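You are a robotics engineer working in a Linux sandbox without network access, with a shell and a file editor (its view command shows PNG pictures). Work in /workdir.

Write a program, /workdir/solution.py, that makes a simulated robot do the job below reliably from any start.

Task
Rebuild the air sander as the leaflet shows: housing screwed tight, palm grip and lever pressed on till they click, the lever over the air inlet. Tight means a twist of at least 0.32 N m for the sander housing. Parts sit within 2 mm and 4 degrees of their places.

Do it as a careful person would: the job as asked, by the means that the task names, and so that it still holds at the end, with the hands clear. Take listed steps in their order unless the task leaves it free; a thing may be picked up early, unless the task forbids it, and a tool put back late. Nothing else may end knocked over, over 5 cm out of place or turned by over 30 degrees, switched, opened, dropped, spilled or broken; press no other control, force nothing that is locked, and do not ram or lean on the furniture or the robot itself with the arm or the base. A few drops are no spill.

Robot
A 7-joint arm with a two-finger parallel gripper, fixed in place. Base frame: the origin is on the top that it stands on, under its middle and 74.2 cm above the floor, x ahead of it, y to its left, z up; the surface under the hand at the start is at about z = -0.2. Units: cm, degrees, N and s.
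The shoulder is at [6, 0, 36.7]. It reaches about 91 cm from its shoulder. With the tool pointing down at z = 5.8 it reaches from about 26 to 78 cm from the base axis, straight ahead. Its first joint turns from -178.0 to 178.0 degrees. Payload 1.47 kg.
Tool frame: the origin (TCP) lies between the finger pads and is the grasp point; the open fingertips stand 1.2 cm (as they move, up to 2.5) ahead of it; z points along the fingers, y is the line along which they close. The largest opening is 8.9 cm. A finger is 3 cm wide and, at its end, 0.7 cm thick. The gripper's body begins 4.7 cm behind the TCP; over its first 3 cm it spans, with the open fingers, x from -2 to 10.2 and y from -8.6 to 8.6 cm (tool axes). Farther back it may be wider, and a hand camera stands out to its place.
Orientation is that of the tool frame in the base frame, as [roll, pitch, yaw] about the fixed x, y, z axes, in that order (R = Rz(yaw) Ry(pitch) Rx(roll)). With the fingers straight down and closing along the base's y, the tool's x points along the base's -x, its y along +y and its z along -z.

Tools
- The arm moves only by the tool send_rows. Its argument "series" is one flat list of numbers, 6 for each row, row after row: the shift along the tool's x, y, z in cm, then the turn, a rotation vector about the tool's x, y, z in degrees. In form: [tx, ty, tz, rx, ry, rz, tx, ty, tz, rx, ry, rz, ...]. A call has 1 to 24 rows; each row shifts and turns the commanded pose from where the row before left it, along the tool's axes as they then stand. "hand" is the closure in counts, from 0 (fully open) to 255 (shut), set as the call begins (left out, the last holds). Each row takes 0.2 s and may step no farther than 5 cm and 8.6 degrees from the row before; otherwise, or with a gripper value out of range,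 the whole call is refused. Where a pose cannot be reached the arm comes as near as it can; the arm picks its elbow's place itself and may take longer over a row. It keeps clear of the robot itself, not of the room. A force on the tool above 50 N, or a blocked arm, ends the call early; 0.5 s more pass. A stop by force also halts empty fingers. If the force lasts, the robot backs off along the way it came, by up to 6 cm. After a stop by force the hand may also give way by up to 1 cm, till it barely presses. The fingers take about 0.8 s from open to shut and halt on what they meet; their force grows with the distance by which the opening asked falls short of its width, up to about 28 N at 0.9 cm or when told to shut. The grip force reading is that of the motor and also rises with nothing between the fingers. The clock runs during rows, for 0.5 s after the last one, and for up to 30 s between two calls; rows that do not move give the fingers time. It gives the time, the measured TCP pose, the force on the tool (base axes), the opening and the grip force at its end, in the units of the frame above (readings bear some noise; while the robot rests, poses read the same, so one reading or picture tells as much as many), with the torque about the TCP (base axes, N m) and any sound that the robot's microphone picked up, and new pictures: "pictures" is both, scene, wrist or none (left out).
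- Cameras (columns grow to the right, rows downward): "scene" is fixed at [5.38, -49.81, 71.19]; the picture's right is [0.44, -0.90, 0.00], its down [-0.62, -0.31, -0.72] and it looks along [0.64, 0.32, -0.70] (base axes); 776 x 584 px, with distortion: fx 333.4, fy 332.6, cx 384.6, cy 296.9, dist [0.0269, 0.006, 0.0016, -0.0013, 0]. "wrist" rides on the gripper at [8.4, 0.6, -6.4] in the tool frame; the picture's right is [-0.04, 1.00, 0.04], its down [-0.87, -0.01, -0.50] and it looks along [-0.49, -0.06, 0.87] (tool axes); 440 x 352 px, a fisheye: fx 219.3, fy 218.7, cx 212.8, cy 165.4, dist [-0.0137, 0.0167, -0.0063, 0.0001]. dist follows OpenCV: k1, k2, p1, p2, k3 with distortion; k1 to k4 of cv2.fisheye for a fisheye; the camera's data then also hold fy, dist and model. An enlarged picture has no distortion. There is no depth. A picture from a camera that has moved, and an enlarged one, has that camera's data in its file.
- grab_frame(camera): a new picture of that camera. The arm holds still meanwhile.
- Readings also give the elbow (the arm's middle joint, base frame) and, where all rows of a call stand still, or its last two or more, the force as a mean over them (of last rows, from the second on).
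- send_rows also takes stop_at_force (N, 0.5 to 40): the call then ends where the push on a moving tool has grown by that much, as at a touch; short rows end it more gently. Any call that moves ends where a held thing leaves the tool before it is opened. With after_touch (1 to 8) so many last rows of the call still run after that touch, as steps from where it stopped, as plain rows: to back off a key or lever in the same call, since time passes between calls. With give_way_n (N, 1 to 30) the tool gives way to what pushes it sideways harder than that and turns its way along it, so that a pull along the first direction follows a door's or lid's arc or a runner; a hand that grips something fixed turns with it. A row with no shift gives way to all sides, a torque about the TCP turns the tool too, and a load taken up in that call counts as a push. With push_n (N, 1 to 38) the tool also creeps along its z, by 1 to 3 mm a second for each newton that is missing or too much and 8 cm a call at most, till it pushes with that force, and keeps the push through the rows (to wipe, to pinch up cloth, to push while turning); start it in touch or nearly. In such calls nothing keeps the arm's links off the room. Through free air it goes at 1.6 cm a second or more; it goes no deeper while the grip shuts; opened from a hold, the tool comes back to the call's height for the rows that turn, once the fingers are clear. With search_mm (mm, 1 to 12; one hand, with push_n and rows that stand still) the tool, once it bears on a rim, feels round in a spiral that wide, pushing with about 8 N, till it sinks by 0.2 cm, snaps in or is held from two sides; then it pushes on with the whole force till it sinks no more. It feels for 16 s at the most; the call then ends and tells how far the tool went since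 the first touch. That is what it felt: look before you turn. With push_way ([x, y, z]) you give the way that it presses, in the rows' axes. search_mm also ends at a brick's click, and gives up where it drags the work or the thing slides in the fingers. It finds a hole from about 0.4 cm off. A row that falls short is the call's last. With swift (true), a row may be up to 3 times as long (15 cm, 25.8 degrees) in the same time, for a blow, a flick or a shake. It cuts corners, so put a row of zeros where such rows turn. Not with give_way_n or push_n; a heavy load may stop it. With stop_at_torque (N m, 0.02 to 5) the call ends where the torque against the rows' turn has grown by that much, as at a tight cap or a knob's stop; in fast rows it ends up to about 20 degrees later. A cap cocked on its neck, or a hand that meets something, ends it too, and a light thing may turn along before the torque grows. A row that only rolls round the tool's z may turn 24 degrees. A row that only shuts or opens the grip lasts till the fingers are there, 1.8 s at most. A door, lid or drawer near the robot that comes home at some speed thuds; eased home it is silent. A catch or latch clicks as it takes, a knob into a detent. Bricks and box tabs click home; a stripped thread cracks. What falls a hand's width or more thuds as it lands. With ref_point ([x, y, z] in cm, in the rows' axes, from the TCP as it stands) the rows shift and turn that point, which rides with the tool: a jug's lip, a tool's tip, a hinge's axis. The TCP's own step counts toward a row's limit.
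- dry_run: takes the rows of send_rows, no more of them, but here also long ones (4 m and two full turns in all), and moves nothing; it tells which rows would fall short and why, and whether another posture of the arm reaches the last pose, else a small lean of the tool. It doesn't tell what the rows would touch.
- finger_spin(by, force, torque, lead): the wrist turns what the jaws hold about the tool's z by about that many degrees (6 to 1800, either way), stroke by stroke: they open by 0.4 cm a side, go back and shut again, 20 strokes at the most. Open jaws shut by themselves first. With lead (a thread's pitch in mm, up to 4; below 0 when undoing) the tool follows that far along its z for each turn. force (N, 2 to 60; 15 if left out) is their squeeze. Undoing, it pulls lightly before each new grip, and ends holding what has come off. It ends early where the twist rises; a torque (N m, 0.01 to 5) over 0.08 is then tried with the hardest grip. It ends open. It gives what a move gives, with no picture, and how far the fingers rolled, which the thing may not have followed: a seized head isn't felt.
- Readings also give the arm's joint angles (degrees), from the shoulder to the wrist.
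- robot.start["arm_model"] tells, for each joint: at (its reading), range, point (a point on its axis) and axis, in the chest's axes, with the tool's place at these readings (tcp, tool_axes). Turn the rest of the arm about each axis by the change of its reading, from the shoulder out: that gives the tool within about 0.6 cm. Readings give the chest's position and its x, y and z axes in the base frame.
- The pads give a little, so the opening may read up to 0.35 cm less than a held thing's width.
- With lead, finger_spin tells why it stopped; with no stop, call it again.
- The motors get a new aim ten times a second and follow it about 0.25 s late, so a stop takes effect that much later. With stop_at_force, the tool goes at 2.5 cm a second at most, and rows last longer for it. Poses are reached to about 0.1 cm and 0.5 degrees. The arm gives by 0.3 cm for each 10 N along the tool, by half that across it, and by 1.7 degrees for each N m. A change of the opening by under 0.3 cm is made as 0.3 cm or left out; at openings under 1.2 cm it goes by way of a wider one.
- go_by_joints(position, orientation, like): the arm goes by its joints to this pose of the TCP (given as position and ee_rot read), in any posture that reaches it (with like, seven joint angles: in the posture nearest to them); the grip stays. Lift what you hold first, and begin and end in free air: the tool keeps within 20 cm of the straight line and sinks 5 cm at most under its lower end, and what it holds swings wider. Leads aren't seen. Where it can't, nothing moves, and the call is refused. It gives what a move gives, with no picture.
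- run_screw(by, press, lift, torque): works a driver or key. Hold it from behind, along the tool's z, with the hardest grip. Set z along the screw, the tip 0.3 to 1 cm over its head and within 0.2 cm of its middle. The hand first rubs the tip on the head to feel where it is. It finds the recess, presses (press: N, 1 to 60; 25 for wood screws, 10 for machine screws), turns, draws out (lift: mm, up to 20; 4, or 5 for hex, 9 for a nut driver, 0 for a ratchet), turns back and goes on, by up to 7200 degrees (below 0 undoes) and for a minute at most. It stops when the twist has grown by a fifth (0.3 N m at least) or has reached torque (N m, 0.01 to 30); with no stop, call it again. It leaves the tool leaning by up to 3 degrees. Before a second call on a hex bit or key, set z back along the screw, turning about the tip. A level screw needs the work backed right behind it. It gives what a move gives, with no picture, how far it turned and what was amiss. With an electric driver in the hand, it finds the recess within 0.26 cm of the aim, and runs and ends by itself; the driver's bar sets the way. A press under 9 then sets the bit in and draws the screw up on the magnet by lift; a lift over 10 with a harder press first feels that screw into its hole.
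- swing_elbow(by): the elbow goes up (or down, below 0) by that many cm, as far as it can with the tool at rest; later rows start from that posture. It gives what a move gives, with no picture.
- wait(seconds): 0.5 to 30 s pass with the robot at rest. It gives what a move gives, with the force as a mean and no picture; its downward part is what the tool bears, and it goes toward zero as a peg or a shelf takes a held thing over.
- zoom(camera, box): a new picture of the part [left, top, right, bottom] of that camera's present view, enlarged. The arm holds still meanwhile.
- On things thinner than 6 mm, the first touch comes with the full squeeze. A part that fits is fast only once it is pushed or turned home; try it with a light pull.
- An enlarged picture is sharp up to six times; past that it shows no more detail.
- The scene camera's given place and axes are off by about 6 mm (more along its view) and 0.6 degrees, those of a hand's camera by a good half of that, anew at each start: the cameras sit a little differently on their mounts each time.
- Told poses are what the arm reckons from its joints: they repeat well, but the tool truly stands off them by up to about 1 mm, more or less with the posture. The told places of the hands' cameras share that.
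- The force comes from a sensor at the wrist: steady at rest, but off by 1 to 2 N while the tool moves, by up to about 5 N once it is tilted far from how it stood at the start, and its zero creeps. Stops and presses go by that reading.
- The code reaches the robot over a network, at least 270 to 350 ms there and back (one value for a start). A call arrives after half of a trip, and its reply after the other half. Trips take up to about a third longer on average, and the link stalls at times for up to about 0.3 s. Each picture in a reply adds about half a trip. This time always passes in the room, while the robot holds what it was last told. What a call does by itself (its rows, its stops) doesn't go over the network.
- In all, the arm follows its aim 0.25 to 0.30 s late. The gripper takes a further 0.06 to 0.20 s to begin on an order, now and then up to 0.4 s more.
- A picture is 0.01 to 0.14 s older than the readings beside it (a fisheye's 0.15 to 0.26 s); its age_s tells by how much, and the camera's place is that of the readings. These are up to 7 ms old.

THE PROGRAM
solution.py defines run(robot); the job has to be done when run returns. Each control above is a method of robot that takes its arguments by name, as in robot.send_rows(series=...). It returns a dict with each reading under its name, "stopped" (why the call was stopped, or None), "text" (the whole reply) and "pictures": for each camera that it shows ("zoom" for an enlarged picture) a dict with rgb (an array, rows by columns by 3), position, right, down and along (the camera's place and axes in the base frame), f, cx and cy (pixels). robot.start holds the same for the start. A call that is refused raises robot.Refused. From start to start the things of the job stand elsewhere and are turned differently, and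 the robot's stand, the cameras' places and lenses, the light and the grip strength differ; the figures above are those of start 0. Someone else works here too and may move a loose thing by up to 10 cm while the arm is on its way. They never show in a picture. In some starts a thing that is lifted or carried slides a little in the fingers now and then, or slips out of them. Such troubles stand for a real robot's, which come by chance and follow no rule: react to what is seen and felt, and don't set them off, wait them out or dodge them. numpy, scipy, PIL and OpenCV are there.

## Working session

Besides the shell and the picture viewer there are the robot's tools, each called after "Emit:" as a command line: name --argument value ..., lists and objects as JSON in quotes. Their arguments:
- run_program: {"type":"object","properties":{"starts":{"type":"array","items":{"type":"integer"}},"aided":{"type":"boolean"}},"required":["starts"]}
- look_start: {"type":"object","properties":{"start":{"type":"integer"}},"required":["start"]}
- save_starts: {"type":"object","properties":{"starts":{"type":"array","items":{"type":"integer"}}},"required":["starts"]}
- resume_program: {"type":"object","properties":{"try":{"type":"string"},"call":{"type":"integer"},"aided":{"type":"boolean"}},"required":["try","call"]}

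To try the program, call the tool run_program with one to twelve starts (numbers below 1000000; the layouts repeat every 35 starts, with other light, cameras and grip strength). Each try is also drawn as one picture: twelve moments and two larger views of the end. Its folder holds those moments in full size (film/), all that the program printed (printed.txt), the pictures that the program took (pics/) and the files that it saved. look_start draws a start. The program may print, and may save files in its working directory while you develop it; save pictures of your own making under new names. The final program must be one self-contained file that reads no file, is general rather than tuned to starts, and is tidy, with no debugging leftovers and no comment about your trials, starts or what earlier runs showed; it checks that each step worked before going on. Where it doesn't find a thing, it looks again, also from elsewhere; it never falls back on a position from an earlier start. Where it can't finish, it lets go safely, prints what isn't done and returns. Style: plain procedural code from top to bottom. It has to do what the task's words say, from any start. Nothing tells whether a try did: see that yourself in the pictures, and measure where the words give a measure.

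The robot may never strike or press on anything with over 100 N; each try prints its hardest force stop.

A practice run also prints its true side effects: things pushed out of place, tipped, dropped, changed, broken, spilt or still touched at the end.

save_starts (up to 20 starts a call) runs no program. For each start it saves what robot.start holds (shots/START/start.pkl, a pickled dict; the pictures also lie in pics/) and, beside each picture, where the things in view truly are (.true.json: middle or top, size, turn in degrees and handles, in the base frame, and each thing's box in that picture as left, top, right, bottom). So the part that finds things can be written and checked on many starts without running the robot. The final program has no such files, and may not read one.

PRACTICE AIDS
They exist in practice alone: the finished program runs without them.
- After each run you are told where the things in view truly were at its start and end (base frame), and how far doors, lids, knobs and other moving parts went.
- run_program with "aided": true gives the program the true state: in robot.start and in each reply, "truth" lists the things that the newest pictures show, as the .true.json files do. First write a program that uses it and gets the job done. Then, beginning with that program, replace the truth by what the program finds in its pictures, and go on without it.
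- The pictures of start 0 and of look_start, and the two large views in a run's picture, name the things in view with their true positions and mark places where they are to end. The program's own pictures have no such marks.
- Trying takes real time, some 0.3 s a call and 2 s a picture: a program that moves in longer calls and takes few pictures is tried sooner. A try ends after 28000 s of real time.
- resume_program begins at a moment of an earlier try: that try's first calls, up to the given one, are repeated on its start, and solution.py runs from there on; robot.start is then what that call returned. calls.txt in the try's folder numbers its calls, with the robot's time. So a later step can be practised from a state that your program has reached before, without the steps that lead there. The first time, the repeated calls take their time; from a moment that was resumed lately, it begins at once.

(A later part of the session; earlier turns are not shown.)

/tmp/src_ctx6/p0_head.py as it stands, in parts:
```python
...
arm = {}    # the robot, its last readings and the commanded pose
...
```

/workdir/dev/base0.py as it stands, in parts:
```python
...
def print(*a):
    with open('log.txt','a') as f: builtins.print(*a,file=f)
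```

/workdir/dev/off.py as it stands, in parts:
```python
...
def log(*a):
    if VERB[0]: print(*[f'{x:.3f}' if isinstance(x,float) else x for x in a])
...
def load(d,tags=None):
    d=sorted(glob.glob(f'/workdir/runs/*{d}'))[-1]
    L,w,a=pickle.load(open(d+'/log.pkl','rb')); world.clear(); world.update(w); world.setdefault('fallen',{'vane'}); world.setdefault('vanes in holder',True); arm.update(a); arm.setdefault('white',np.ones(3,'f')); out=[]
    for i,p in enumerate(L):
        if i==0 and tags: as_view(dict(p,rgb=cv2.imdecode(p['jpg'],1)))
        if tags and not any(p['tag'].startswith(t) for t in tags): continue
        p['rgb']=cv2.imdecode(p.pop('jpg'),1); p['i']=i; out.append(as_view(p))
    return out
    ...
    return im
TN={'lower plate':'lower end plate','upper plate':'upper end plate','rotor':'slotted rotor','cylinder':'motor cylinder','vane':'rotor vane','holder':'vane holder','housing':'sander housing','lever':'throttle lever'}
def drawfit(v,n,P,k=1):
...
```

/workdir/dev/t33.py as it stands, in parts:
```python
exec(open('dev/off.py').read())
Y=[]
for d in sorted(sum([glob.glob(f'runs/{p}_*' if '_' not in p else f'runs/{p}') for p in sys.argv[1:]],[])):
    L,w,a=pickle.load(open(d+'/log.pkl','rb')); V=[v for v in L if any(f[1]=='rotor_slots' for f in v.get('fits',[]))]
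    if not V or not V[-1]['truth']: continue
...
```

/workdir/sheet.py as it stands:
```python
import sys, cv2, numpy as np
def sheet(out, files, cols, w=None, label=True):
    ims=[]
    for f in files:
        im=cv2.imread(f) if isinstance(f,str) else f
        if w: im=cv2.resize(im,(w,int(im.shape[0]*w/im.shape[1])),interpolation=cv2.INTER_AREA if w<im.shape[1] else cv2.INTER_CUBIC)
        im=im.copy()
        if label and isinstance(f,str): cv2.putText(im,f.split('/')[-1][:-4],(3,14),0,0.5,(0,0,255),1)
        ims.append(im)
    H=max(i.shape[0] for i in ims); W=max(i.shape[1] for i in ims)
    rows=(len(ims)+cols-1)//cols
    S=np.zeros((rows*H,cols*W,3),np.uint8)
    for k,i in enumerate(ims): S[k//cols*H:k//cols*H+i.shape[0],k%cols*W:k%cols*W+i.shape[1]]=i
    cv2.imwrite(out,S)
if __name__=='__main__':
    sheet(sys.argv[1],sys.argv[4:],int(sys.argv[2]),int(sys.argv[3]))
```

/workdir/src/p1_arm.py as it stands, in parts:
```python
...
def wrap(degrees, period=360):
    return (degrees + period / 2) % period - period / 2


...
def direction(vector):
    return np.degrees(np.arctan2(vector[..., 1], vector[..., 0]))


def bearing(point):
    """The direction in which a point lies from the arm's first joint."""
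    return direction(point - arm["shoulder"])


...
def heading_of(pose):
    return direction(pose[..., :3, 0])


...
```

```bash
cd /workdir && cat > dev/t57.py <<'E'
exec(open('dev/off.py').read())
Y=[];Z=[]
for d in sorted(sum([glob.glob(f'runs/{p}_*' if '_' not in p else f'runs/{p}') for p in sys.argv[1:]],[])):
    L,w,a=pickle.load(open(d+'/log.pkl','rb')); arm.update(a); V=[v for v in L if any(f[1]=='rotor_slots' for f in v.get('fits',[]))]
    H={}; ro=[]
    for p in V:
        T=p['truth']
        if not T: continue
        r=[t for t in T if t['name']=='slotted rotor'][0]; h=heading_of(p['fits'][-1][4]); ro.append(h)
        for t in T:
            e=np.subtract(t['centre'],r['centre'])
            if t['name']=='rotor vane' and norm(e)<2:
                H.setdefault(int(round(((direction(e)-bearing(w['foot'])-36)%360)/72))%5,[]).append(int(round(wrap(t['yaw']-h,36))))
    if ro: print(d[-3:],'rotor',wrap(np.array(ro)-ro[0],72).round(0).astype(int),'err %.1f'%wrap(h-r['yaw'],72),' '.join(f"{k}:{','.join(map(str,v))}" for k,v in H.items()))
    Y+=[v[0] for v in H.values()]; Z+=[v[-1] for v in H.values()]
print(np.std(Y),np.std(Z),np.unique(np.abs(Y),return_counts=True),np.unique(np.abs(Z),return_counts=True))
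E
python3 dev/t57.py 034 035 036
```

```text
233 rotor [0 0 3 3 1 1 1 1 1 1 1 1 1 1 1 1 1 1 1 1 1 1 2] err 0.4 2:1,-1,-1,1,1,1,1,1,1,1,-1,-1,-1,-1,-1,-1,-1,-1,-1,-1,-1,-2 1:-2,-2,1,1,0,0,0,0,0,0,0,0,0,0,0,0,0,0,0,0,-2 3:-2,-2,-2,-2,-2,-2,-2,1,1,1,1,1,1,1,1,1,1,1,-1 0:-1,-1,-1,-1,-1,2,2,2,2,2,2,2,2,2,2,2,0 4:-1
234 rotor [ 0  1  1  0  0  0  0  0  0 -2] err 0.1 2:-2,-2,0,-1,-1,-1,-1,-1,1 1:0,1,1,1,1,1,1,2 3:1,1,1,1,1,1,3 0:-1,-1,-1,-1,-1,1 4:-1
235 rotor [ 0  0 -1 -2  3  4] err 0.6 2:-3,-1,-1,-3,-4 3:4,4,0,-1 1:-1,-3,-4 4:-1,-3 0:-2
236 rotor [ 0  0  0  0 -1 -1 -3] err 0.1 2:-1,-1,-1,-1,0,2 1:0,0,1,2,3 3:0,1,2 4:1,2 0:0
237 rotor [0 0 0 3 2 3] err 0.1 2:1,1,-2,-1,-1 1:-1,-4,-3,-3 3:-1,0,0 0:4,4 4:1
238 rotor [ 0  0 -1  3  3  2] err 0.4 2:0,0,-2,-3,0 3:0,-3,-3,0 1:-3,-3,-1 0:0,1 4:1
239 rotor [ 0 -1 -2 -2 -1  1] err -0.2 2:-4,-2,-3,-3,-4 3:0,-1,0,-2 1:-1,-1,-2 4:0,-1 0:1
240 rotor [ 0  0  0 -1  0  0  0] err -0.4 2:2,2,3,2,2,1 3:0,1,0,0,0 1:3,2,2,2 4:1,1,0 0:-2
241 rotor [ 0 -1 -1  0  0  1  2] err -0.1 2:2,1,0,0,0,-1 1:0,-2,-2,-2,-3 3:-3,-3,-3,-4 0:2,1 4:0
242 rotor [ 0  0  0  0  0  0  0  0  0  0  0  0  0  0  0  0  0  0  0  0 -1 -1 -1 -1 -1 -1 -1 -1 -1 -1] err -0.1 2:0,0,0,0,0,0,0,0,0,0
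243 rotor [0 0 0 1 1 1 1] err -0.4 2:1,0,-1,-1,-1,-1 3:0,0,0,0,0 1:-1,-1,-1,-1 4:-3,-4 0:-1
244 rotor [ 0  0 -6 -6 -8 -6 -6 -6] err 0.5 2:1,1,3,1,1,1 3:0,2,-1,-1,-1 1:-3,-3,-3,-3 4:1,1,1 0:0
245 rotor [ 0  0 -1 -2 -1 -1 -1] err 0.1 2:0,1,1,0,0,0 1:0,1,0,0,0 3:1,0,0,0 0:-1,-1,1 4:0
246 rotor [ 0  0 -1  0  0  0  0  0  0] err -0.0 2:2,3,3,1,1,1,0,0 3:1,1,0,0,0,-1,0 1:3,3,3,2,1 4:1,0 0:-3
249 rotor [ 0  0  0 -1 -1 -1 -1 -1 -1 -1 -3 -3 -3] err -0.2 2:-2,-2,0,0,0,0,0,0,0,1,1,1 1:0,1,1,1,1,1,1,1,3,3,3 3:0,0,0,0,0,0,0,1,1,1 4:0,0,0 0:-1
250 rotor [ 0  0  0  0 -2 -1] err -0.2 2:-1,-1,-1,0,-1 1:1,1,2,1 3:0,0,-1 0:2,1 4:-3
252 rotor [0 0 0 0 0 0 0 0 0 0 0] err -0.7 2:-1,0,0,0,1,1 1:-1,0,0,0,0 3:-1,-1,0,0 0:1,1 4:0
253 rotor [0 2 2 1 1 1 1] err -0.2 2:-2,-2,-1,0,-1,-1 1:0,0,1,0,0 3:1,2,0,-1 0:0,0 4:1
254 rotor [0 1 0 0 4 4 4] err -0.0 2:-1,0,0,-3,-3,-3 1:-2,-3,-5,-5,-5 3:0,-3,-3,-3 4:-2,-2,-2 0:0
256 rotor [ 0 -1 -1 -2 -2 -1] err -0.0 2:-1,0,0,1,-1 3:1,0,1,0 1:-2,-1,-1 4:0,-1 0:-4
257 rotor [ 0  0 -1 -1 -1 -1 -1] err 0.3 2:3,2,3,3,3,3 3:1,2,2,1,1 1:1,1,1,1 4:0,0 0:-3
259 rotor [0 0 2 4 4 5 2] err 0.3 2:0,-2,-3,-3,-4,1 1:0,-1,-1,-1,1 3:-2,-2,-3,1 0:1,4 4:1
261 rotor [ 0  0  1 -1 -1 -2 -2] err 0.6 2:-1,-1,0,0,0,0 1:-1,1,1,1,0 3:2,2,2,1 4:0,-1 0:-1
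262 rotor [0 0 2 3 3 2 3] err 0.5 2:0,-2,-2,-2,-2,-2 3:-3,-3,-3,-3,-2 1:-3,-3,-2,-2 0:0,0 4:1
247 rotor [ 0  0  0 -1  0  0 -1] err -0.5 2:0,-1,1,0,0,0 3:-2,0,-1,-1,-1 1:5,4,4,4 4:2,2,2 0:0
266 rotor [ 0  0 -1 -1 -1 -1 -1] err -0.2 2:-1,0,0,0,0,0 1:-1,-1,-1,-1,-1 3:2,2,2,2 0:-1,-1,-1 4:0
268 rotor [ 0  0  0  0  0 -1] err -0.3 2:0,-1,0,1,1 3:1,1,2,1 1:0,1,0 0:1,1 4:0
270 rotor [ 0  0  0  0  0 -2] err -0.3 2:0,0,0,1,-1 1:0,-1,0,1 3:2,3,3 0:0,1 4:3
271 rotor [ 0  0  0  0  0 -1] err 0.3 2:-1,0,-1,0,1 1:1,1,0,1 3:-1,0,1 4:1,1 0:1
274 rotor [0 0 0 0 0 2] err -0.1 2:0,0,0,0,-2 1:0,0,0,-1 3:0,0,-2 0:0,-2 4:1
275 rotor [ 0  1  0 -1 -1 -1 -1 -1  0] err 0.3 2:4,3,4,4,4,4,4,2 1:0,1,1,1,1,1,-1 3:-1,-1,-1,-1,-1,-2 4:0,-1 0:0
277 rotor [0 0] err 0.4 2:5
284 rotor [0 0 0 1 0 0 1] err 0.1 2:0,1,0,1,1,0 1:1,0,1,1,0 3:2,3,3,2 0:0,0,0 4:0
288 rotor [ 0  0 -2 -2 -2 -3 -3] err -0.3 2:0,2,1,1,1,1 1:-1,-1,-1,-1,-1 3:0,0,0,0 4:0,-1 0:1
292 rotor [0 0 0 0 0 0 0 0 1 1 1 1 1 1 3] err -0.2 2:0,0,0,0,0,0,0,0,0,0,0,0,0,-1 3:1,1,1,1,1,1,0,0,0,0,0,0,-2 1:1,1,0,0,0,0,0,0,-1 4:0,0,0,0,0,0,-2 0:-1
1.564674210701996 1.7267949471661674 (array([0, 1, 2, 3, 4, 5]), array([59, 65, 22, 14,  5,  2])) (array([0, 1, 2, 3, 4, 5]), array([42, 74, 25, 15,  9,  2]))
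```

```bash
cd /workdir && wc -l src/*.py && cat src/p0_head.py src/p1_arm.py
```

```text
   49 src/dev.py
   79 src/p0_head.py
  289 src/p1_arm.py
  241 src/p2_cam.py
  173 src/p3_room.py
  347 src/p4_parts.py
  272 src/p5_handle.py
  385 src/p6_job.py
   28 src/x_collect.py
   64 src/x_drop.py
   22 src/x_slip.py
 1949 total
"""Rebuilds the air sander on its fixture.

Lengths are in cm and angles in degrees. A pose is a 4 x 4 matrix in the base
frame. A part's own frame has its origin in the middle of its underside, with z
up. Part sizes are nominal; their common scale is measured on the fixture.
"""
from collections import namedtuple
from itertools import product

import cv2
import numpy as np
from numpy.linalg import inv, norm
from scipy import ndimage
from scipy.optimize import least_squares
from scipy.spatial import ConvexHull
from scipy.spatial.transform import Rotation

# A bar has half its length along x, and half its width as its radius; a round part has no length.
# The face is what shows in the part's colour from above, as rings and boxes.
Part = namedtuple("Part", "length radius height colour face")
PARTS = {
    "large bearing": Part(0, 1.206, 0.844, "blue", [(0.69, 1.0)]),
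    "lower plate": Part(0, 2.32, 1.48, "grey", [(0.51, 2.32)]),
    "rotor": Part(0, 1.527, 1.82, "black", [(0, 1.53)]),
    "cylinder": Part(0, 2.09, 1.86, "grey", [(1.78, 2.05)]),
    "vane": Part(0.398, 0.144, 1.786, "brown", [(-0.4, 0.4, -0.15, 0.15)]),
    "holder": Part(7.42, 2.04, 1.015, "warm", [(-7.42, 7.42, -2.04, 2.04)]),
    "upper plate": Part(0, 2.32, 1.2, "warm", [(0.51, 2.32)]),
    "small bearing": Part(0, 1.02, 0.844, "red", [(0.68, 0.82)]),
    "housing": Part(0, 2.698, 7.56, "orange", None),
    "palm grip": Part(0, 2.69, 1.2, "black", [(0.79, 2.69)]),
    "lever": Part(3.5, 0.74, 0.97, "grey", [(-3.4, 3.4, -0.7, 0.7)]),
}

# Heights of a part's underside over the table: where it meets the work, below which it has
# entered, and at home. Then how far up the part the fingertips hold it, and their opening to press.
Seat = namedtuple("Seat", "meets entered home hold astride")
SEATS = {
    "large bearing": Seat(8.69, 8.58, 4.06, 0.15, 1.3),
    "lower plate": Seat(7.6, 7.4, 4.06, 0.3, 3.7),
    "rotor": Seat(8.69, 8.2, 5.28, 0.7, 1.3),
    "cylinder": Seat(7.12, 5.42, 5.28, 0.7, 3.2),
    "vane": Seat(7.12, 6.7, 5.28, 1.06, 1.3),
    "upper plate": Seat(8.69, 7.7, 6.88, 0.3, 2.4),
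    "small bearing": Seat(8.69, 8.58, 7.64, 0.15, 1.3),
    "housing": Seat(8.69, 6.3, 3.35, 3.6, 0),
    "palm grip": Seat(10.9, 9.9, 9.12, 0.3, 2.4),
    "lever": Seat(10.9, 10.7, 10.38, 0.2, 0),
}

ONE_WAY_UP = ("lower plate", "upper plate", "palm grip", "lever")
SHAFT_TOP = 8.69
SOCKET = -1.5  # along the lever, whose thin end is at +x
VANE_PITCH = 2.79
TOUCH, FIRM_PUSH = -5, 38  # N that end a press; any touch exceeds the first
TIGHT, AMPLY_TIGHT = 0.32, 0.44  # N m

# Where a part that catches is tried next, along and across the fingers' width.
FEELING = [(0, 0), (0.09, 0), (-0.09, 0), (0, 0.08), (0, -0.08)]

# Colour steps across an edge, from outside to inside.
ANY, DARK, LIGHT, SLOT = (0, 0, 0), (-1, -1, -1), (1, 1, 1), (0, -1, -1)
BLUE, RED, WARM, GREY = (-0.7, 0, 0.7), (0.8, -0.5, -0.3), (1, -0.7, -0.3), (1, -1.6, 1)

TILTS = (0, 10, -10, 20, -20, 30, -30, 40, 45, 50, 60)  # of the hand, to reach a part
EDGE_DOUBT = 2.0  # pixels

WORK = ("work", "shaft")  # the blocks that the hand may close in on
WIDEST = 8.88
HOVER = 4.5
SURVEY_DISTANCE = 46
LOOK_DISTANCE = 30
ROOM_HEIGHT = 30  # nothing on the table is taken to be taller
ROOM_CELL = 1.0

arm = {}    # the robot, its last readings and the commanded pose
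world = {}  # everything that has been measured


# ---------------------------------------------------------------- geometry

def shift(x, y, z):
    pose = np.eye(4)
    pose[:3, 3] = x, y, z
    return pose


def spin(axes, degrees):
    pose = np.eye(4)
    pose[:3, :3] = Rotation.from_euler(axes, degrees, degrees=True).as_matrix()
    return pose


def moved(x):
    """The pose for three shifts and a rotation vector."""
    pose = shift(*x[:3])
    pose[:3, :3] = Rotation.from_rotvec(x[3:6], degrees=True).as_matrix()
    return pose


def above(pose, height):
    return shift(0, 0, height) @ pose


def carried(pose, points):
    return np.asarray(points) @ pose[:3, :3].T + pose[:3, 3]


def wrap(degrees, period=360):
    return (degrees + period / 2) % period - period / 2


def likeliest(pairs):
    """The pair of a score and a pose that scores highest."""
    return max(pairs, key=lambda pair: pair[0])


def direction(vector):
    return np.degrees(np.arctan2(vector[..., 1], vector[..., 0]))


def bearing(point):
    """The direction in which a point lies from the arm's first joint."""
    return direction(point - arm["shoulder"])


def reach(point):
    return norm((point - arm["shoulder"])[..., :2], axis=-1)


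def on_table(points):
    return points * np.array([1, 1, 0]) + [0, 0, world["table"]]


def height_of(point):
    """The nominal height of a point over the table."""
    return (point[2] - world["table"]) / world["scale"]


def heading_of(pose):
    return direction(pose[..., :3, 0])


def lean(pose):
    return np.degrees(np.arccos(np.clip(pose[2, 2], -1, 1)))


def pointing_down(heading, tilt=0, roll=0):
    """Fingers down with the camera's side toward heading; a tilt swings the fingertips that way."""
    return spin("z", heading) @ spin("x", 180 + roll) @ spin("y", tilt)


# ---------------------------------------------------------------- the arm's shape and reach

def fingertip(opening):
    """How far the fingertips stand ahead of the TCP."""
    return np.sqrt(5.5 ** 2 - (opening / 2 - 0.9) ** 2) - 3


def forward(joints):
    """Tool poses, joint axes and points on those axes, for rows of joint angles."""
    model = arm["model"]
    pose = np.tile(shift(*arm["chest"]), (len(joints), 1, 1))
    axes, points = [], []
    for axis, point, angles in zip(model["axis"], model["point"], (joints - model["at"]).T):
        axes.append(pose[:, :3, :3] @ axis)
        points.append(pose[:, :3, :3] @ point + pose[:, :3, 3])
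        turn = Rotation.from_rotvec(np.outer(angles, axis) / norm(axis), degrees=True).as_matrix()
        pose[:, :3, :3] = pose[:, :3, :3] @ turn
        pose[:, :3, 3] = points[-1] - pose[:, :3, :3] @ point
    tool = shift(*model["tcp"])
    tool[:3, :3] = np.transpose(model["tool_axes"])
    return pose @ tool, np.stack(axes, 1), np.stack(points, 1)


def postures(poses, like=None):
    """Joint angles for tool poses, NaN where out of reach. The elbow stays up, or as in like."""
    poses = np.array(poses)
    low, high = np.transpose(arm["model"]["range"]) + [[3], [-3]]
    high[0], low[1], low[3], high[3], low[5] = 112, -40, 38, 174, -82
    joints = np.tile([0., 20, 0, 115, 0, 40, 0] if like is None else like, (len(poses), 1))
    if like is None:
        joints[:, 0] = bearing(poses[:, :3, 3] - 25 * poses[:, :3, 2])
        joints[:, 6] = wrap(joints[:, 0] - direction(poses[:, :3, 1]) - 90)
    for _ in range(30):
        now, axes, points = forward(joints)
        turn = Rotation.from_matrix(poses[:, :3, :3] @ now[:, :3, :3].swapaxes(1, 2))
        error = np.c_[(poses - now)[:, :3, 3] / 30, turn.as_rotvec()]
        rates = np.dstack([np.cross(axes, now[:, None, :3, 3] - points) / 30, axes])
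        rates[:, 2] = 0
        pull = np.linalg.solve(rates.swapaxes(1, 2) @ rates + 1e-3 * np.eye(6), error[..., None])
        step = np.degrees(rates @ pull)[..., 0]
        joints += step / np.maximum(1, abs(step).max(1, keepdims=True) / 20)
        joints[:, :6] = np.clip(joints, low, high)[:, :6]
    joints[:, 6] = wrap(joints[:, 6])
    joints[(norm(error, axis=1) > 2e-3) | (abs(joints[:, 6]) > high[6])] = np.nan
    return joints


def hand_balls(opening):
    """Balls (x, y, z, radius) in the tool frame that cover the hand."""
    tip, half = fingertip(opening), opening / 2
    x, y, z = arm["camera"][:3, 3]
    balls = [(0, 0, -10, 4.3), (0, 0, -14.5, 4.8), (0, 0, -19, 5.2), (0, 0, -24, 6),
             (-3.8, 0, -9.3, 2.5), (-3.8, 0, -11.5, 2.5), (5, 0, -10, 3)]
    for side in (-1, 1):
        balls += [(along, side * (half + 0.35), tip - back, 0.35)
                  for along in (-1.15, 0, 1.15) for back in (0.35, 1.6, 3.2)]
        balls += [(0, side * (half + out), tip - back, size)
                  for out, back, size in ((0.8, 1.8, 0.8), (1.3, 3.8, 1.4), (2.0, 6.0, 1.9))]
        balls += [(0, side * (half + 2.4), -6, 2.4), (0, side * 1.8, -7, 2.6),
                  (x, y + side, z - 0.7, 2.7)]
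    return np.array(balls)


def hand_height(pose, opening):
    """How far the hand's lowest point is over the table."""
    balls = hand_balls(opening)
    return (carried(pose, balls[:, :3])[:, 2] - balls[:, 3]).min() - world["table"]


def clearance(joints, opening, skip=(), load=()):
    """For rows of joint angles, the least gap between the arm with its load and anything else."""
    gap = np.full(len(joints), -99.0)
    valid = ~np.isnan(joints[:, 0])
    if not valid.any():
        return gap
    poses, _, points = forward(joints[valid])
    balls = np.vstack([hand_balls(opening), *load])
    forearm = np.stack([points[:, 5] + share * (points[:, 3] - points[:, 5])
                        for share in (0, 0.25, 0.5)], 1)
    at = np.hstack([balls[:, :3] @ poses[:, :3, :3].swapaxes(1, 2) + poses[:, None, :3, 3], forearm])
    size = np.r_[balls[:, 3], 6, 6.5, 6.5]
    free = (distance_to_things(at, skip) - size).min(1)
    floor = (at[..., 2] - size).min(1) - world["table"]
    gap[valid] = np.where(floor < 0, floor - 5, free)
    return gap


def distance_to_blocks(at, skip=()):
    """From points to the nearest block: x, y, heading, half length, half width, rounding and top."""
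    x, y, heading, length, width, rounding, top = np.transpose(
        [block for name, group in world["blocks"].items() if name not in skip for block in group])
    local = (at[..., :1] - x + 1j * (at[..., 1:2] - y)) * np.exp(-1j * np.radians(heading))
    beside = np.hypot((abs(local.real) - length).clip(0), (abs(local.imag) - width).clip(0))
    return np.hypot((beside - rounding).clip(0), (at[..., 2:] - top).clip(0)).min(-1)


def distance_to_things(at, skip=()):
    """From points to the bulky things and to the blocks that stand for all the others."""
    bulky = at[..., 2] - ROOM_HEIGHT
    if "room" in world:
        cells = np.moveaxis((at - world["floor"][0, 0]) / ROOM_CELL, -1, 0)
        bulky = ndimage.map_coordinates(world["room"], cells, order=1, mode="nearest")
    return np.minimum(bulky, distance_to_blocks(at, skip))


def room_at(poses, opening, skip=()):
    """The clearance at each of some tool poses, for an arm that comes down to it from above."""
    gaps = clearance(postures([*poses, *above(np.array(poses), HOVER)]), opening, skip)
    return gaps.reshape(2, -1).min(0)


# ---------------------------------------------------------------- moving

def note(reply):
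    """Keeps the readings of a reply."""
    arm["pose"] = shift(*reply["position"]) @ spin("xyz", reply["ee_rot"])
    arm["joints"] = np.array(reply["joint angles"], float)
    arm["width"] = reply["width"]
    arm["force"] = np.array(reply["ft_force"], float)
    arm["twist"] = reply["torque"][2]
    arm["steady"] = False
    if "heard" in reply["text"]:
        arm["heard"] += reply["text"].split("heard", 1)[1]
    if "left the tool" in reply["text"]:
        settle()  # till the fingers have shut on whatever is left
    if "the measured one" in reply["text"] or "out of reach" in reply["text"]:
        arm["aim"] = arm["pose"]
    return reply


def settle():
    if not arm["steady"]:
        note(arm["robot"].wait(seconds=0.5))
        arm["steady"] = True


def send(rows, **options):
    return note(arm["robot"].send_rows(series=np.ravel(rows).astype(float).tolist(), **options))


def slide(way, step=2.0, **options):
    """Shifts the commanded pose along a straight way. False if something stopped it."""
    start, way = arm["aim"], np.array(way, float)
    count = int(np.clip(np.ceil(norm(way) / step), 1, 24))
    arm["aim"] = shift(*way) @ start
    reply = send([np.r_[way @ start[:3, :3] / count, 0, 0, 0]] * count, **options)
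    if reply["stopped"] and arm["aim"] is not arm["pose"]:
        share = (arm["pose"] - start)[:3, 3] @ way / max(way @ way, 1e-6)
        arm["aim"] = shift(*(np.clip(share, 0, 1) * way)) @ start
    return not reply["stopped"]


def rise(height, step=2.0, **options):
    return slide([0, 0, height], step, **options)


def counts(opening):
    return int(np.clip(round(255 * (1 - opening / WIDEST)), 0, 255))


def set_opening(opening):
    if abs(opening - arm["width"]) > 0.1:
        send(np.zeros((2, 6)), hand=counts(opening))


def swing(goal, joints, splits=2):
    """A move by the joints, in halves if the robot finds no way in one go. True if it arrived."""
    angles = Rotation.from_matrix(goal[:3, :3]).as_euler("xyz", degrees=True)
    try:
        reply = arm["robot"].go_by_joints(position=goal[:3, 3].tolist(), orientation=angles.tolist(),
                                          like=joints.tolist())
    except arm["robot"].Refused:
        halfway = (arm["joints"] + joints) / 2
        return (splits > 0 and swing(forward(halfway[None])[0][0], halfway, splits - 1)
                and swing(goal, joints, splits - 1))
    arm["aim"] = goal
    return not note(reply)["stopped"]


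def drawn_back(pose, height):
    """A pose raised to at least that height and drawn toward the middle of the arm's range."""
    place = pose[:3, 3]
    up = max(0, world["table"] + height - place[2])
    outward = np.clip(np.clip(reach(place), 32, 62) - reach(place), -0.6 * up, 0.6 * up)
    return shift(*carried(spin("z", bearing(place)), [outward, 0, up])) @ pose


def travel(goal, skip=()):
    """Goes through free air to a pose, by the lowest way that is clear. True if it arrived."""
    start, last = arm["joints"], postures([goal])[0]
    ends = clearance(np.array([start, last]), arm["width"], skip, arm["load"])
    wanted = min(2.0, ends.min() - 0.2)
    routes = []
    for height in (0, 9, 14, 19, 26, 36, 48, 56):
        out, back = drawn_back(arm["pose"], height), drawn_back(goal, height)
        stops = np.array([start, postures([out], start)[0], postures([back])[0], last])
        stops = stops[~np.isnan(stops[:, 0]) | [False, False, False, True]]
        path = np.vstack([np.linspace(a, b, 30) for a, b in zip(stops, stops[1:])])
        sink = min(arm["pose"][2, 3], goal[2, 3]) - forward(np.nan_to_num(path))[0][:, 2, 3].min()
        gap = clearance(path, arm["width"], skip, arm["load"]).min()
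        routes.append((min(gap, wanted) - 0.01 * (sink > 1), -height, stops))
        if routes[-1][0] >= wanted:
            break
    gap, _, stops = max(routes, key=lambda route: route[:2])
    log("travel", goal[:3, 3], "ends", ends, "gap", gap, "via", -_)  #D
    if gap < min(-0.1, ends[0] - 0.3):
        return False
    for a, b in zip(stops, stops[1:]):
        pieces = int(np.ceil((abs(b - a) / [40, 50, 40, 70, 60, 60, 140]).max()))
        for joints in np.linspace(a, b, pieces + 1)[1:]:
            if min(abs(joints - arm["joints"]).max(), abs(joints - last).max()) > 1:
                if not swing(forward(joints[None])[0][0], joints):
                    return False
    return swing(goal, last)
```

```bash
cd /workdir && cat src/p6_job.py
```

```text
# ---------------------------------------------------------------- putting parts on the work

def sink_to(point, height, step, force):
    """Lowers the tool till a point of its frame is at a nominal height, or till it touches."""
    way = (height - height_of(carried(arm["pose"], point))) * world["scale"]
    rise(way, step, stop_at_force=force)
    return height_of(carried(arm["pose"], point))


def line_up(point, target):
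    """Brings a point of the tool's frame down to a target, taking out the arm's lag on the way."""
    for height, gain in ((0.9, 1), (0.45, 0.7), (0, 0.7)):
        miss = target + [0, 0, height] - carried(arm["pose"], point)
        if not slide(miss * [gain, gain, 1], 0.5, stop_at_force=5):
            break
    log("lined up", 10 * (target - carried(arm["pose"], point)))  #D


def check_hold(name, held):
    """Measures how the part sits between the fingers. None if it does not sit fit to be put in."""
    pose = levelled(arm["pose"] @ shift(0, -key_point(name, held)[1], 0) @ held)
    if name in ("vane", "housing"):  # they go in deep enough for a slide not to matter
        return inv(arm["pose"]) @ pose
    found, now = measure(name, [part_view(name, pose)], [pose], (0.1, 0.1, 0.05, 0.5, 0.5, 10))
    log("in hand", name, found, "d", np.round(10 * (inv(arm["pose"]) @ (now - pose))[:3, 3], 1), "axis",  #D
        np.degrees((inv(arm["pose"]) @ now)[:2, 2]).round(1), _err(name, now))  #D
    return inv(arm["pose"]) @ now if found > (0.25 if name == "lever" else 0.42) and lean(now) < 4 else None


def insert(name, held, home):
    """Lowers the held part onto the work and feels around if it catches. True if it went in."""
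    seat, key = SEATS[name], key_point(name, held)
    target = np.r_[key_point(name, home)[:2], on_shaft(seat.meets + 0.3)[2, 3]]
    for aside in FEELING:
        line_up(key, target + arm["aim"][:3, :2] @ aside)
        height = sink_to(key, seat.entered - 0.25, 0.2, 4)
        if height > seat.entered and name != "vane" and holding(width_of(name)):
            send(np.zeros((2, 6)), push_n=8, search_mm=4)
            log("EV feel", round(height, 2))  #D
            height = height_of(carried(arm["pose"], key))
        if height < seat.entered:
            height = sink_to(key, seat.home - 0.1, 0.25, 7 if "bearing" in name else 3)
        log("insert", name, height, aside)  #D
        if height < seat.entered or not holding(width_of(name)):
            return holding(width_of(name))
        if not lift_to(target[2] + key[2] + 1.3):
            return True
    return False


def bring(name, poses, homes):
    """Takes a part from one of its poses to one of its homes, and lets go there.

    True if it went in, False if not, and None if there is no upright grasp for it.
    """
    plan = plan_transfer(name, poses, homes)
    if plan is None:
        return None
    pose, grasp, home, tool = plan
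    held = pick_up(name, pose, grasp, opening_for(width_of(name)))
    if held is None:
        return False
    hover = above(tool, (max(SEATS[name].meets, SHAFT_TOP) - SEATS[name].home) * world["scale"] + 2)
    arrived = travel(hover)
    sits = check_hold(name, held) if arrived and holding(width_of(name)) else None
    done = sits is not None and insert(name, sits, home)
    world["fallen"].add(name)
    if done:
        if name == "vane":
            slide(0.12 * home[:3, 0], 0.06)  # to the root of its slot
        let_go(0.6 if name == "vane" else 1.0)
        world["parts"][name] = home
    if arrived:
        lift_to(hover[2, 3])
    if not dropped(name):
        log("EV aside")  #D
        set_down(name, held, free_places(name, levelled(pose)))
    return done


def advance(name, homes):
    """Finds a part and puts it on the work, or first makes it handy.

    True if it is in, False if not yet, and None if nothing more can be done.
    """
    pose = locate(name)
    if pose is None:
        return None
    if on_work(name, pose):
        log("EV onwork")  #D
        return True
    done = bring(name, [pose], homes) if lean(pose) < 3 and height_of(pose[:3, 3]) < 0.3 else None
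    if done is not None:
        return done
    shifted = tip_up(name, pose) if lean(pose) > 45 else move_part(name, pose, free_places(name, pose))
    return False if shifted else None


def put_on(name, homes):
    for _ in range(12):
        done = advance(name, homes)
        if done is not False:
            break
    world["loose"].discard(name)
    world["blocks"].pop(name, None)
    return bool(done)


def clicked():
    return "snap" in arm["heard"] or "click" in arm["heard"]


def press(name, force, heading=None):
    """Pushes a part with the fingertips till it clicks, or bears that force at home.

    Gives by how much its top then stands proud.
    """
    seat = SEATS[name]
    top, tip = seat.home + PARTS[name].height, [0, 0, fingertip(seat.astride)]
    start = on_shaft(max(top + 0.6, SHAFT_TOP + 0.9))
    heading = bearing(world["foot"]) if heading is None else heading
    if not travel(above(start, tip[2] + 1.3) @ pointing_down(heading), WORK):
        return np.inf
    set_opening(seat.astride)
    line_up(tip, start[:3, 3])
    unloaded = arm["aim"]
    proud = sink_to(tip, top - 0.6, 0.25, 3) - top
    for _ in range(32):
        log("press", name, proud, arm["force"])  #D
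        if proud > 0.12:
            force = np.clip(arm["force"][2] + 5, force, FIRM_PUSH)
        if clicked() or proud < -0.4 or arm["force"][2] > force:
            break
        if not slide([*0.015 * arm["force"][:2], -0.3], 0.15):
            force = TOUCH  # it has borne more than enough
        proud = height_of(carried(arm["pose"], tip)) - top
    slide([*(unloaded - arm["aim"])[:2, 3], (arm["pose"] - arm["aim"])[2, 3] + 0.2], 0.5)
    rise(unloaded[2, 3] + 1.5 - arm["aim"][2, 3], 1)
    return proud


def turn_part(name, height, enough):
    """Grips a part on the work, turns it by half a turn or till it has that twist, and lets go.

    Gives the greatest twist felt, or None if the hand did not get there.
    """
    hover = above(working_grasps(name, on_shaft(height))[0], 2.8)
    hover[:3, :3] = pointing_down(bearing(world["foot"]) + 90)[:3, :3]
    set_opening(opening_for(width_of(name)))
    if not travel(hover, WORK) or not slide((above(hover, -2.8) - arm["pose"])[:3, 3], 0.5, stop_at_force=8):
        rise(3)
        return None
    idle = arm["twist"]
    send(np.zeros((3, 6)), hand=255)
    tightening = send([[0, 0, 0, 0, 0, 7.5]] * 24, push_n=4, stop_at_torque=0.15)["stopped"]
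    twist = arm["twist"] - idle
    for _ in range(18):
        if not (tightening or twist > 0.12) or abs(twist) >= enough:
            break
        send([[0, 0, 0, 0, 0, 2], np.zeros(6)])
        twist = max(twist, arm["twist"] - idle)
    turned = (heading_of(hover) - heading_of(arm["pose"]) + 20) % 360 - 20
    log("stroke", turned, twist, tightening)  #D
    let_go()
    rise(2.8)
    send([[0, 0, 0, 0, 0, -turned / 12]] * 12)
    return twist


def fit_part(name, homes, force, heading=None):
    """Puts a part on the work and makes sure by touch that it is home."""
    arm["heard"] = ""
    for _ in range(3):
        if not put_on(name, homes):
            return False
        proud = press(name, force, heading)
        if proud > 0.2:
            proud = press(name, FIRM_PUSH, heading)
        log("RESULT", name, proud, arm["heard"])  #D
        if proud > -0.4:
            return proud < 0.2
    return False


def fit_disc(name, force, headings=range(0, 360, 10)):
    """Puts a round part of the motor on the shaft."""
    done = fit_part(name, [on_shaft(SEATS[name].home, heading) for heading in headings], force)
    block_work(2.4, SEATS[name].home + PARTS[name].height)
    return done


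def rotor_slots():
    """The directions of the rotor's empty slots, and whether a vane has slid outward in another.

    None if the rotor cannot be made out. A vane that lies across a slot does not fill it.
    """
    rotor, slots = on_shaft(SEATS["rotor"].home), np.arange(0, 360, 72)
    if not look_down_on(middle_of("rotor", rotor), 18):
        return None, False
    view = part_view("rotor", rotor)
    found, rotor = measure("rotor", [view], variants(rotor, range(0, 72, 6)),
                           (0.05, 0.05, 0.003, 0.05, 0.05, 20), (7, 4, 3, 2))
    root, middle, *beside = np.mean(
        [[sample(view, carried(sized(rotor) @ spin("z", slot), table_grid([*point, 1.79], 0.1, 0.05)))
          for slot in slots] for point in ((0.86, 0), (1.25, 0), (1.12, -0.38), (1.12, 0.38))], (2, 3))
    filled = (tones(middle)[0] > 0.25) & (tones(np.array(beside))[0] < 0.25).all(0)
    log("slots", found, heading_of(rotor), 10 * (rotor - on_shaft(5.28))[:3, 3], tones(middle)[0], tones(np.array(beside))[0].max(), root[:, 0] / middle[:, 0])  #D
    slid = filled & (root[:, 0] < 0.55 * middle[:, 0])
    return heading_of(rotor) + slots[~filled] if found > 0.45 else None, slid.any()


def seat_vanes():
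    """Turns the cylinder, if need be, till its narrow side has pushed every vane back into its slot."""
    for _ in range(4):
        if not rotor_slots()[1]:
            return True
        log("EV cam")  #D
        turn_part("cylinder", SEATS["cylinder"].home, 0)
    return False


def standing_vanes(holder):
    """The poses of the vanes in the holder. From above, each is a stripe redder than the wood beside it."""
    poses = []
    for along in np.arange(-2, 3) * VANE_PITCH:
        patch = carried(sized(holder), table_grid([along, 0, 2.08], 0.7, 0.05)[10:19])
        red, _, light = tones(sample(world["steep view"], patch).mean(0))
        tone = red + 0.3 * light
        if (tone[8:-8] - np.maximum(tone[:-16], tone[16:])).max() > 0.07:
            poses.append(shift(*carried(sized(holder), [along, 0, 0.29])) @ spin("z", heading_of(holder) + 90))
    log("vanes", len(poses))  #D
    return poses


def fit_vanes():
    """Fills the rotor's five slots. A vane that has left the holder comes first."""
    world["loose"].discard("vane")
    for _ in range(30):
        slots, slid = rotor_slots()
        if slots is None or not len(slots):
            world["blocks"].pop("vanes", None)
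            return slots is not None and (not slid or seat_vanes())
        homes = [on_shaft(SEATS["vane"].home, slot + 180) @ shift(-1.16 * world["scale"], 0, 0)
                 for slot in slots]
        holder = locate("holder")
        poses = [] if holder is None else standing_vanes(holder)
        world["blocks"]["vanes"] = [block_at(pose, 0.4, 0.15, 0, 2.1) for pose in poses]
        if len(poses) < len(slots) and advance("vane", homes) is not None:
            continue
        if not poses:
            return False
        if bring("vane", poses, homes) is None:
            world.setdefault("holder's place", holder)
            ends = [[inv(holder) @ working_grasps("vane", pose @ spin("z", turn))[0] for turn in (0, 180)]
                    for pose in (poses[0], poses[-1])]
            if not move_part("holder", holder, free_places("holder", holder), ends):
                return False
    return False


def return_holder():
    """Puts the holder back if it had to be moved into reach."""
    place = world.get("holder's place")
    for _ in range(0 if place is None else 3):
        pose = locate("holder")
        if pose is None:
            return False
        askew = wrap(heading_of(pose) - heading_of(place), 180)
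        if norm((pose - place)[:3, 3]) < 3.6 and abs(askew) < 20:
            return True
        nearby = np.vstack([[0, 0, 0], *(circle(radius, 0, count=8)[:, :3] for radius in (1.5, 3))])
        move_part("holder", pose, np.array([shift(*point) @ spin("z", heading_of(pose) - askew)
                                            for point in place[:3, 3] + nearby]))
    return place is None


def find_inlet():
    """Notes the direction of the fitted housing's inlet. False if it cannot be made out."""
    housing = on_shaft(SEATS["housing"].home)
    for apart in (0, 8):
        look_down_on(middle_of("housing", housing), 26, apart)
        view = part_view("housing", housing)
        ring = carried(sized(housing), circle(3.4, 4.8, count=360)[None, :, :3])
        rough = ndimage.gaussian_filter1d(tones(sample(view, ring))[0][0], 9, mode="wrap").argmax()
        found, pose = measure("housing", [view], [housing @ spin("z", rough)],
                              (0.05, 0.05, 0.01, 0.1, 0.1, 5), (6, 4, 2))
        log("inlet", found, rough, heading_of(pose), _err("housing", pose))  #D
        if found > 0.35:
            world["inlet"] = heading_of(pose)
            block_work(2.75, SEATS["lever"].home)
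            world["blocks"]["work"].append(block_at(sized(pose) @ shift(4.3, 0, 0), 1.6, 0.9, 0, 8.8))
            return True
    return False


def screw_housing():
    """Puts the housing over the motor and turns it till it is tight and down."""
    if not put_on("housing", [on_shaft(SEATS["housing"].home, turn) for turn in range(0, 360, 2)]):
        return False
    block_work(6, 11.5)
    for stroke in range(14):
        twist = turn_part("housing", max(3.85 - 0.075 * stroke, SEATS["housing"].home), AMPLY_TIGHT)
        if twist is None or twist > TIGHT:
            break
    rise(5)
    proud = press("housing", TOUCH)
    log("RESULT housing", proud, twist)  #D
    return twist is not None and twist > TIGHT and abs(proud) < 0.2 and find_inlet()


def fit_palm_grip():
    homes = [on_shaft(SEATS["palm grip"].home, heading) for heading in range(0, 360, 10)]
    return fit_part("palm grip", homes, FIRM_PUSH) and clicked()


def fit_lever():
    """Presses the lever on with its thin end over the inlet."""
    home = on_shaft(SEATS["lever"].home, world["inlet"]) @ shift(-SOCKET * world["scale"], 0, 0)
    outward = bearing(world["foot"])
    return fit_part("lever", [home], FIRM_PUSH, outward + wrap(world["inlet"] - outward, 180)) and clicked()


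# ---------------------------------------------------------------- the job

def get_ready(robot):
    """Finds and measures the fixture, the parts and what stands around them."""
    start = robot.start
    arm.update(robot=robot, model=start["arm_model"], chest=start["chest position"], heard="", load=[],
               misses=0)
    arm["shoulder"] = np.add(arm["chest"], arm["model"]["point"][0])
    note(start)
    arm["lens"] = as_view(start["pictures"]["wrist"])
    arm.update(aim=arm["pose"], camera=inv(arm["pose"]) @ arm["lens"]["told"])
    stand = [(0, 4, 0, 14.3, 17.3, 0, 10), (*arm["shoulder"][:2], 0, 0, 0, 6.5, 43)]
    world.clear()
    world.update(mount=np.eye(4), table=0.0, scale=1.05, blocks={"stand": stand}, parts={},
                 loose=set(PARTS), fallen={"vane"})
    rise(max(0, 42 - arm["aim"][2, 3]), 4)
    slide(carried(spin("z", bearing(arm["aim"][:3, 3])), [max(0, 42 - reach(arm["aim"][:3, 3])), 0, 0]), 4)
    world["foot"] = find_fixture(start["pictures"]["scene"])
    if world["foot"] is None:
        return False
    wide, close = survey(world["foot"])
    block_work(4, 10)
    map_room(wide)
    if not measure_fixture(world["foot"]) or not touch_shaft():
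        return False
    block_work(2.4, SEATS["large bearing"].home)
    block_plate(close[-1][0])
    take_stock(close)
    map_room(wide)
    return True


def run(robot):
    steps = [
        ("large bearing", lambda: fit_disc("large bearing", 15)),
        ("lower end plate", lambda: fit_disc("lower plate", TOUCH)),
        ("rotor", lambda: fit_disc("rotor", TOUCH, bearing(world["foot"]) + np.arange(36, 360, 72))),
        ("cylinder", lambda: fit_disc("cylinder", TOUCH)),
        ("vanes", fit_vanes),
        ("upper end plate", lambda: fit_disc("upper plate", TOUCH)),
        ("small bearing", lambda: fit_disc("small bearing", 15)),
        ("housing", screw_housing),
        ("palm grip", fit_palm_grip),
        ("lever", fit_lever),
    ]
    arm["tag"] = "finding"  #D
    if not get_ready(robot):
        print("Nothing is done: the fixture could not be found and measured.")
        return
    for number, (name, step) in enumerate(steps):
        log("=====", name); arm["tag"] = name  #D
        if not step():
            print("Not done:", ", ".join(name for name, _ in steps[number:]))
            break
    else:
        print("The sander is rebuilt.")
    log("===== end"); arm["tag"] = "end"  #D
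    if not return_holder():
        print("Not done: putting the vane holder back")
    look_down_on(world["foot"], SURVEY_DISTANCE)
    _final()  #D
```

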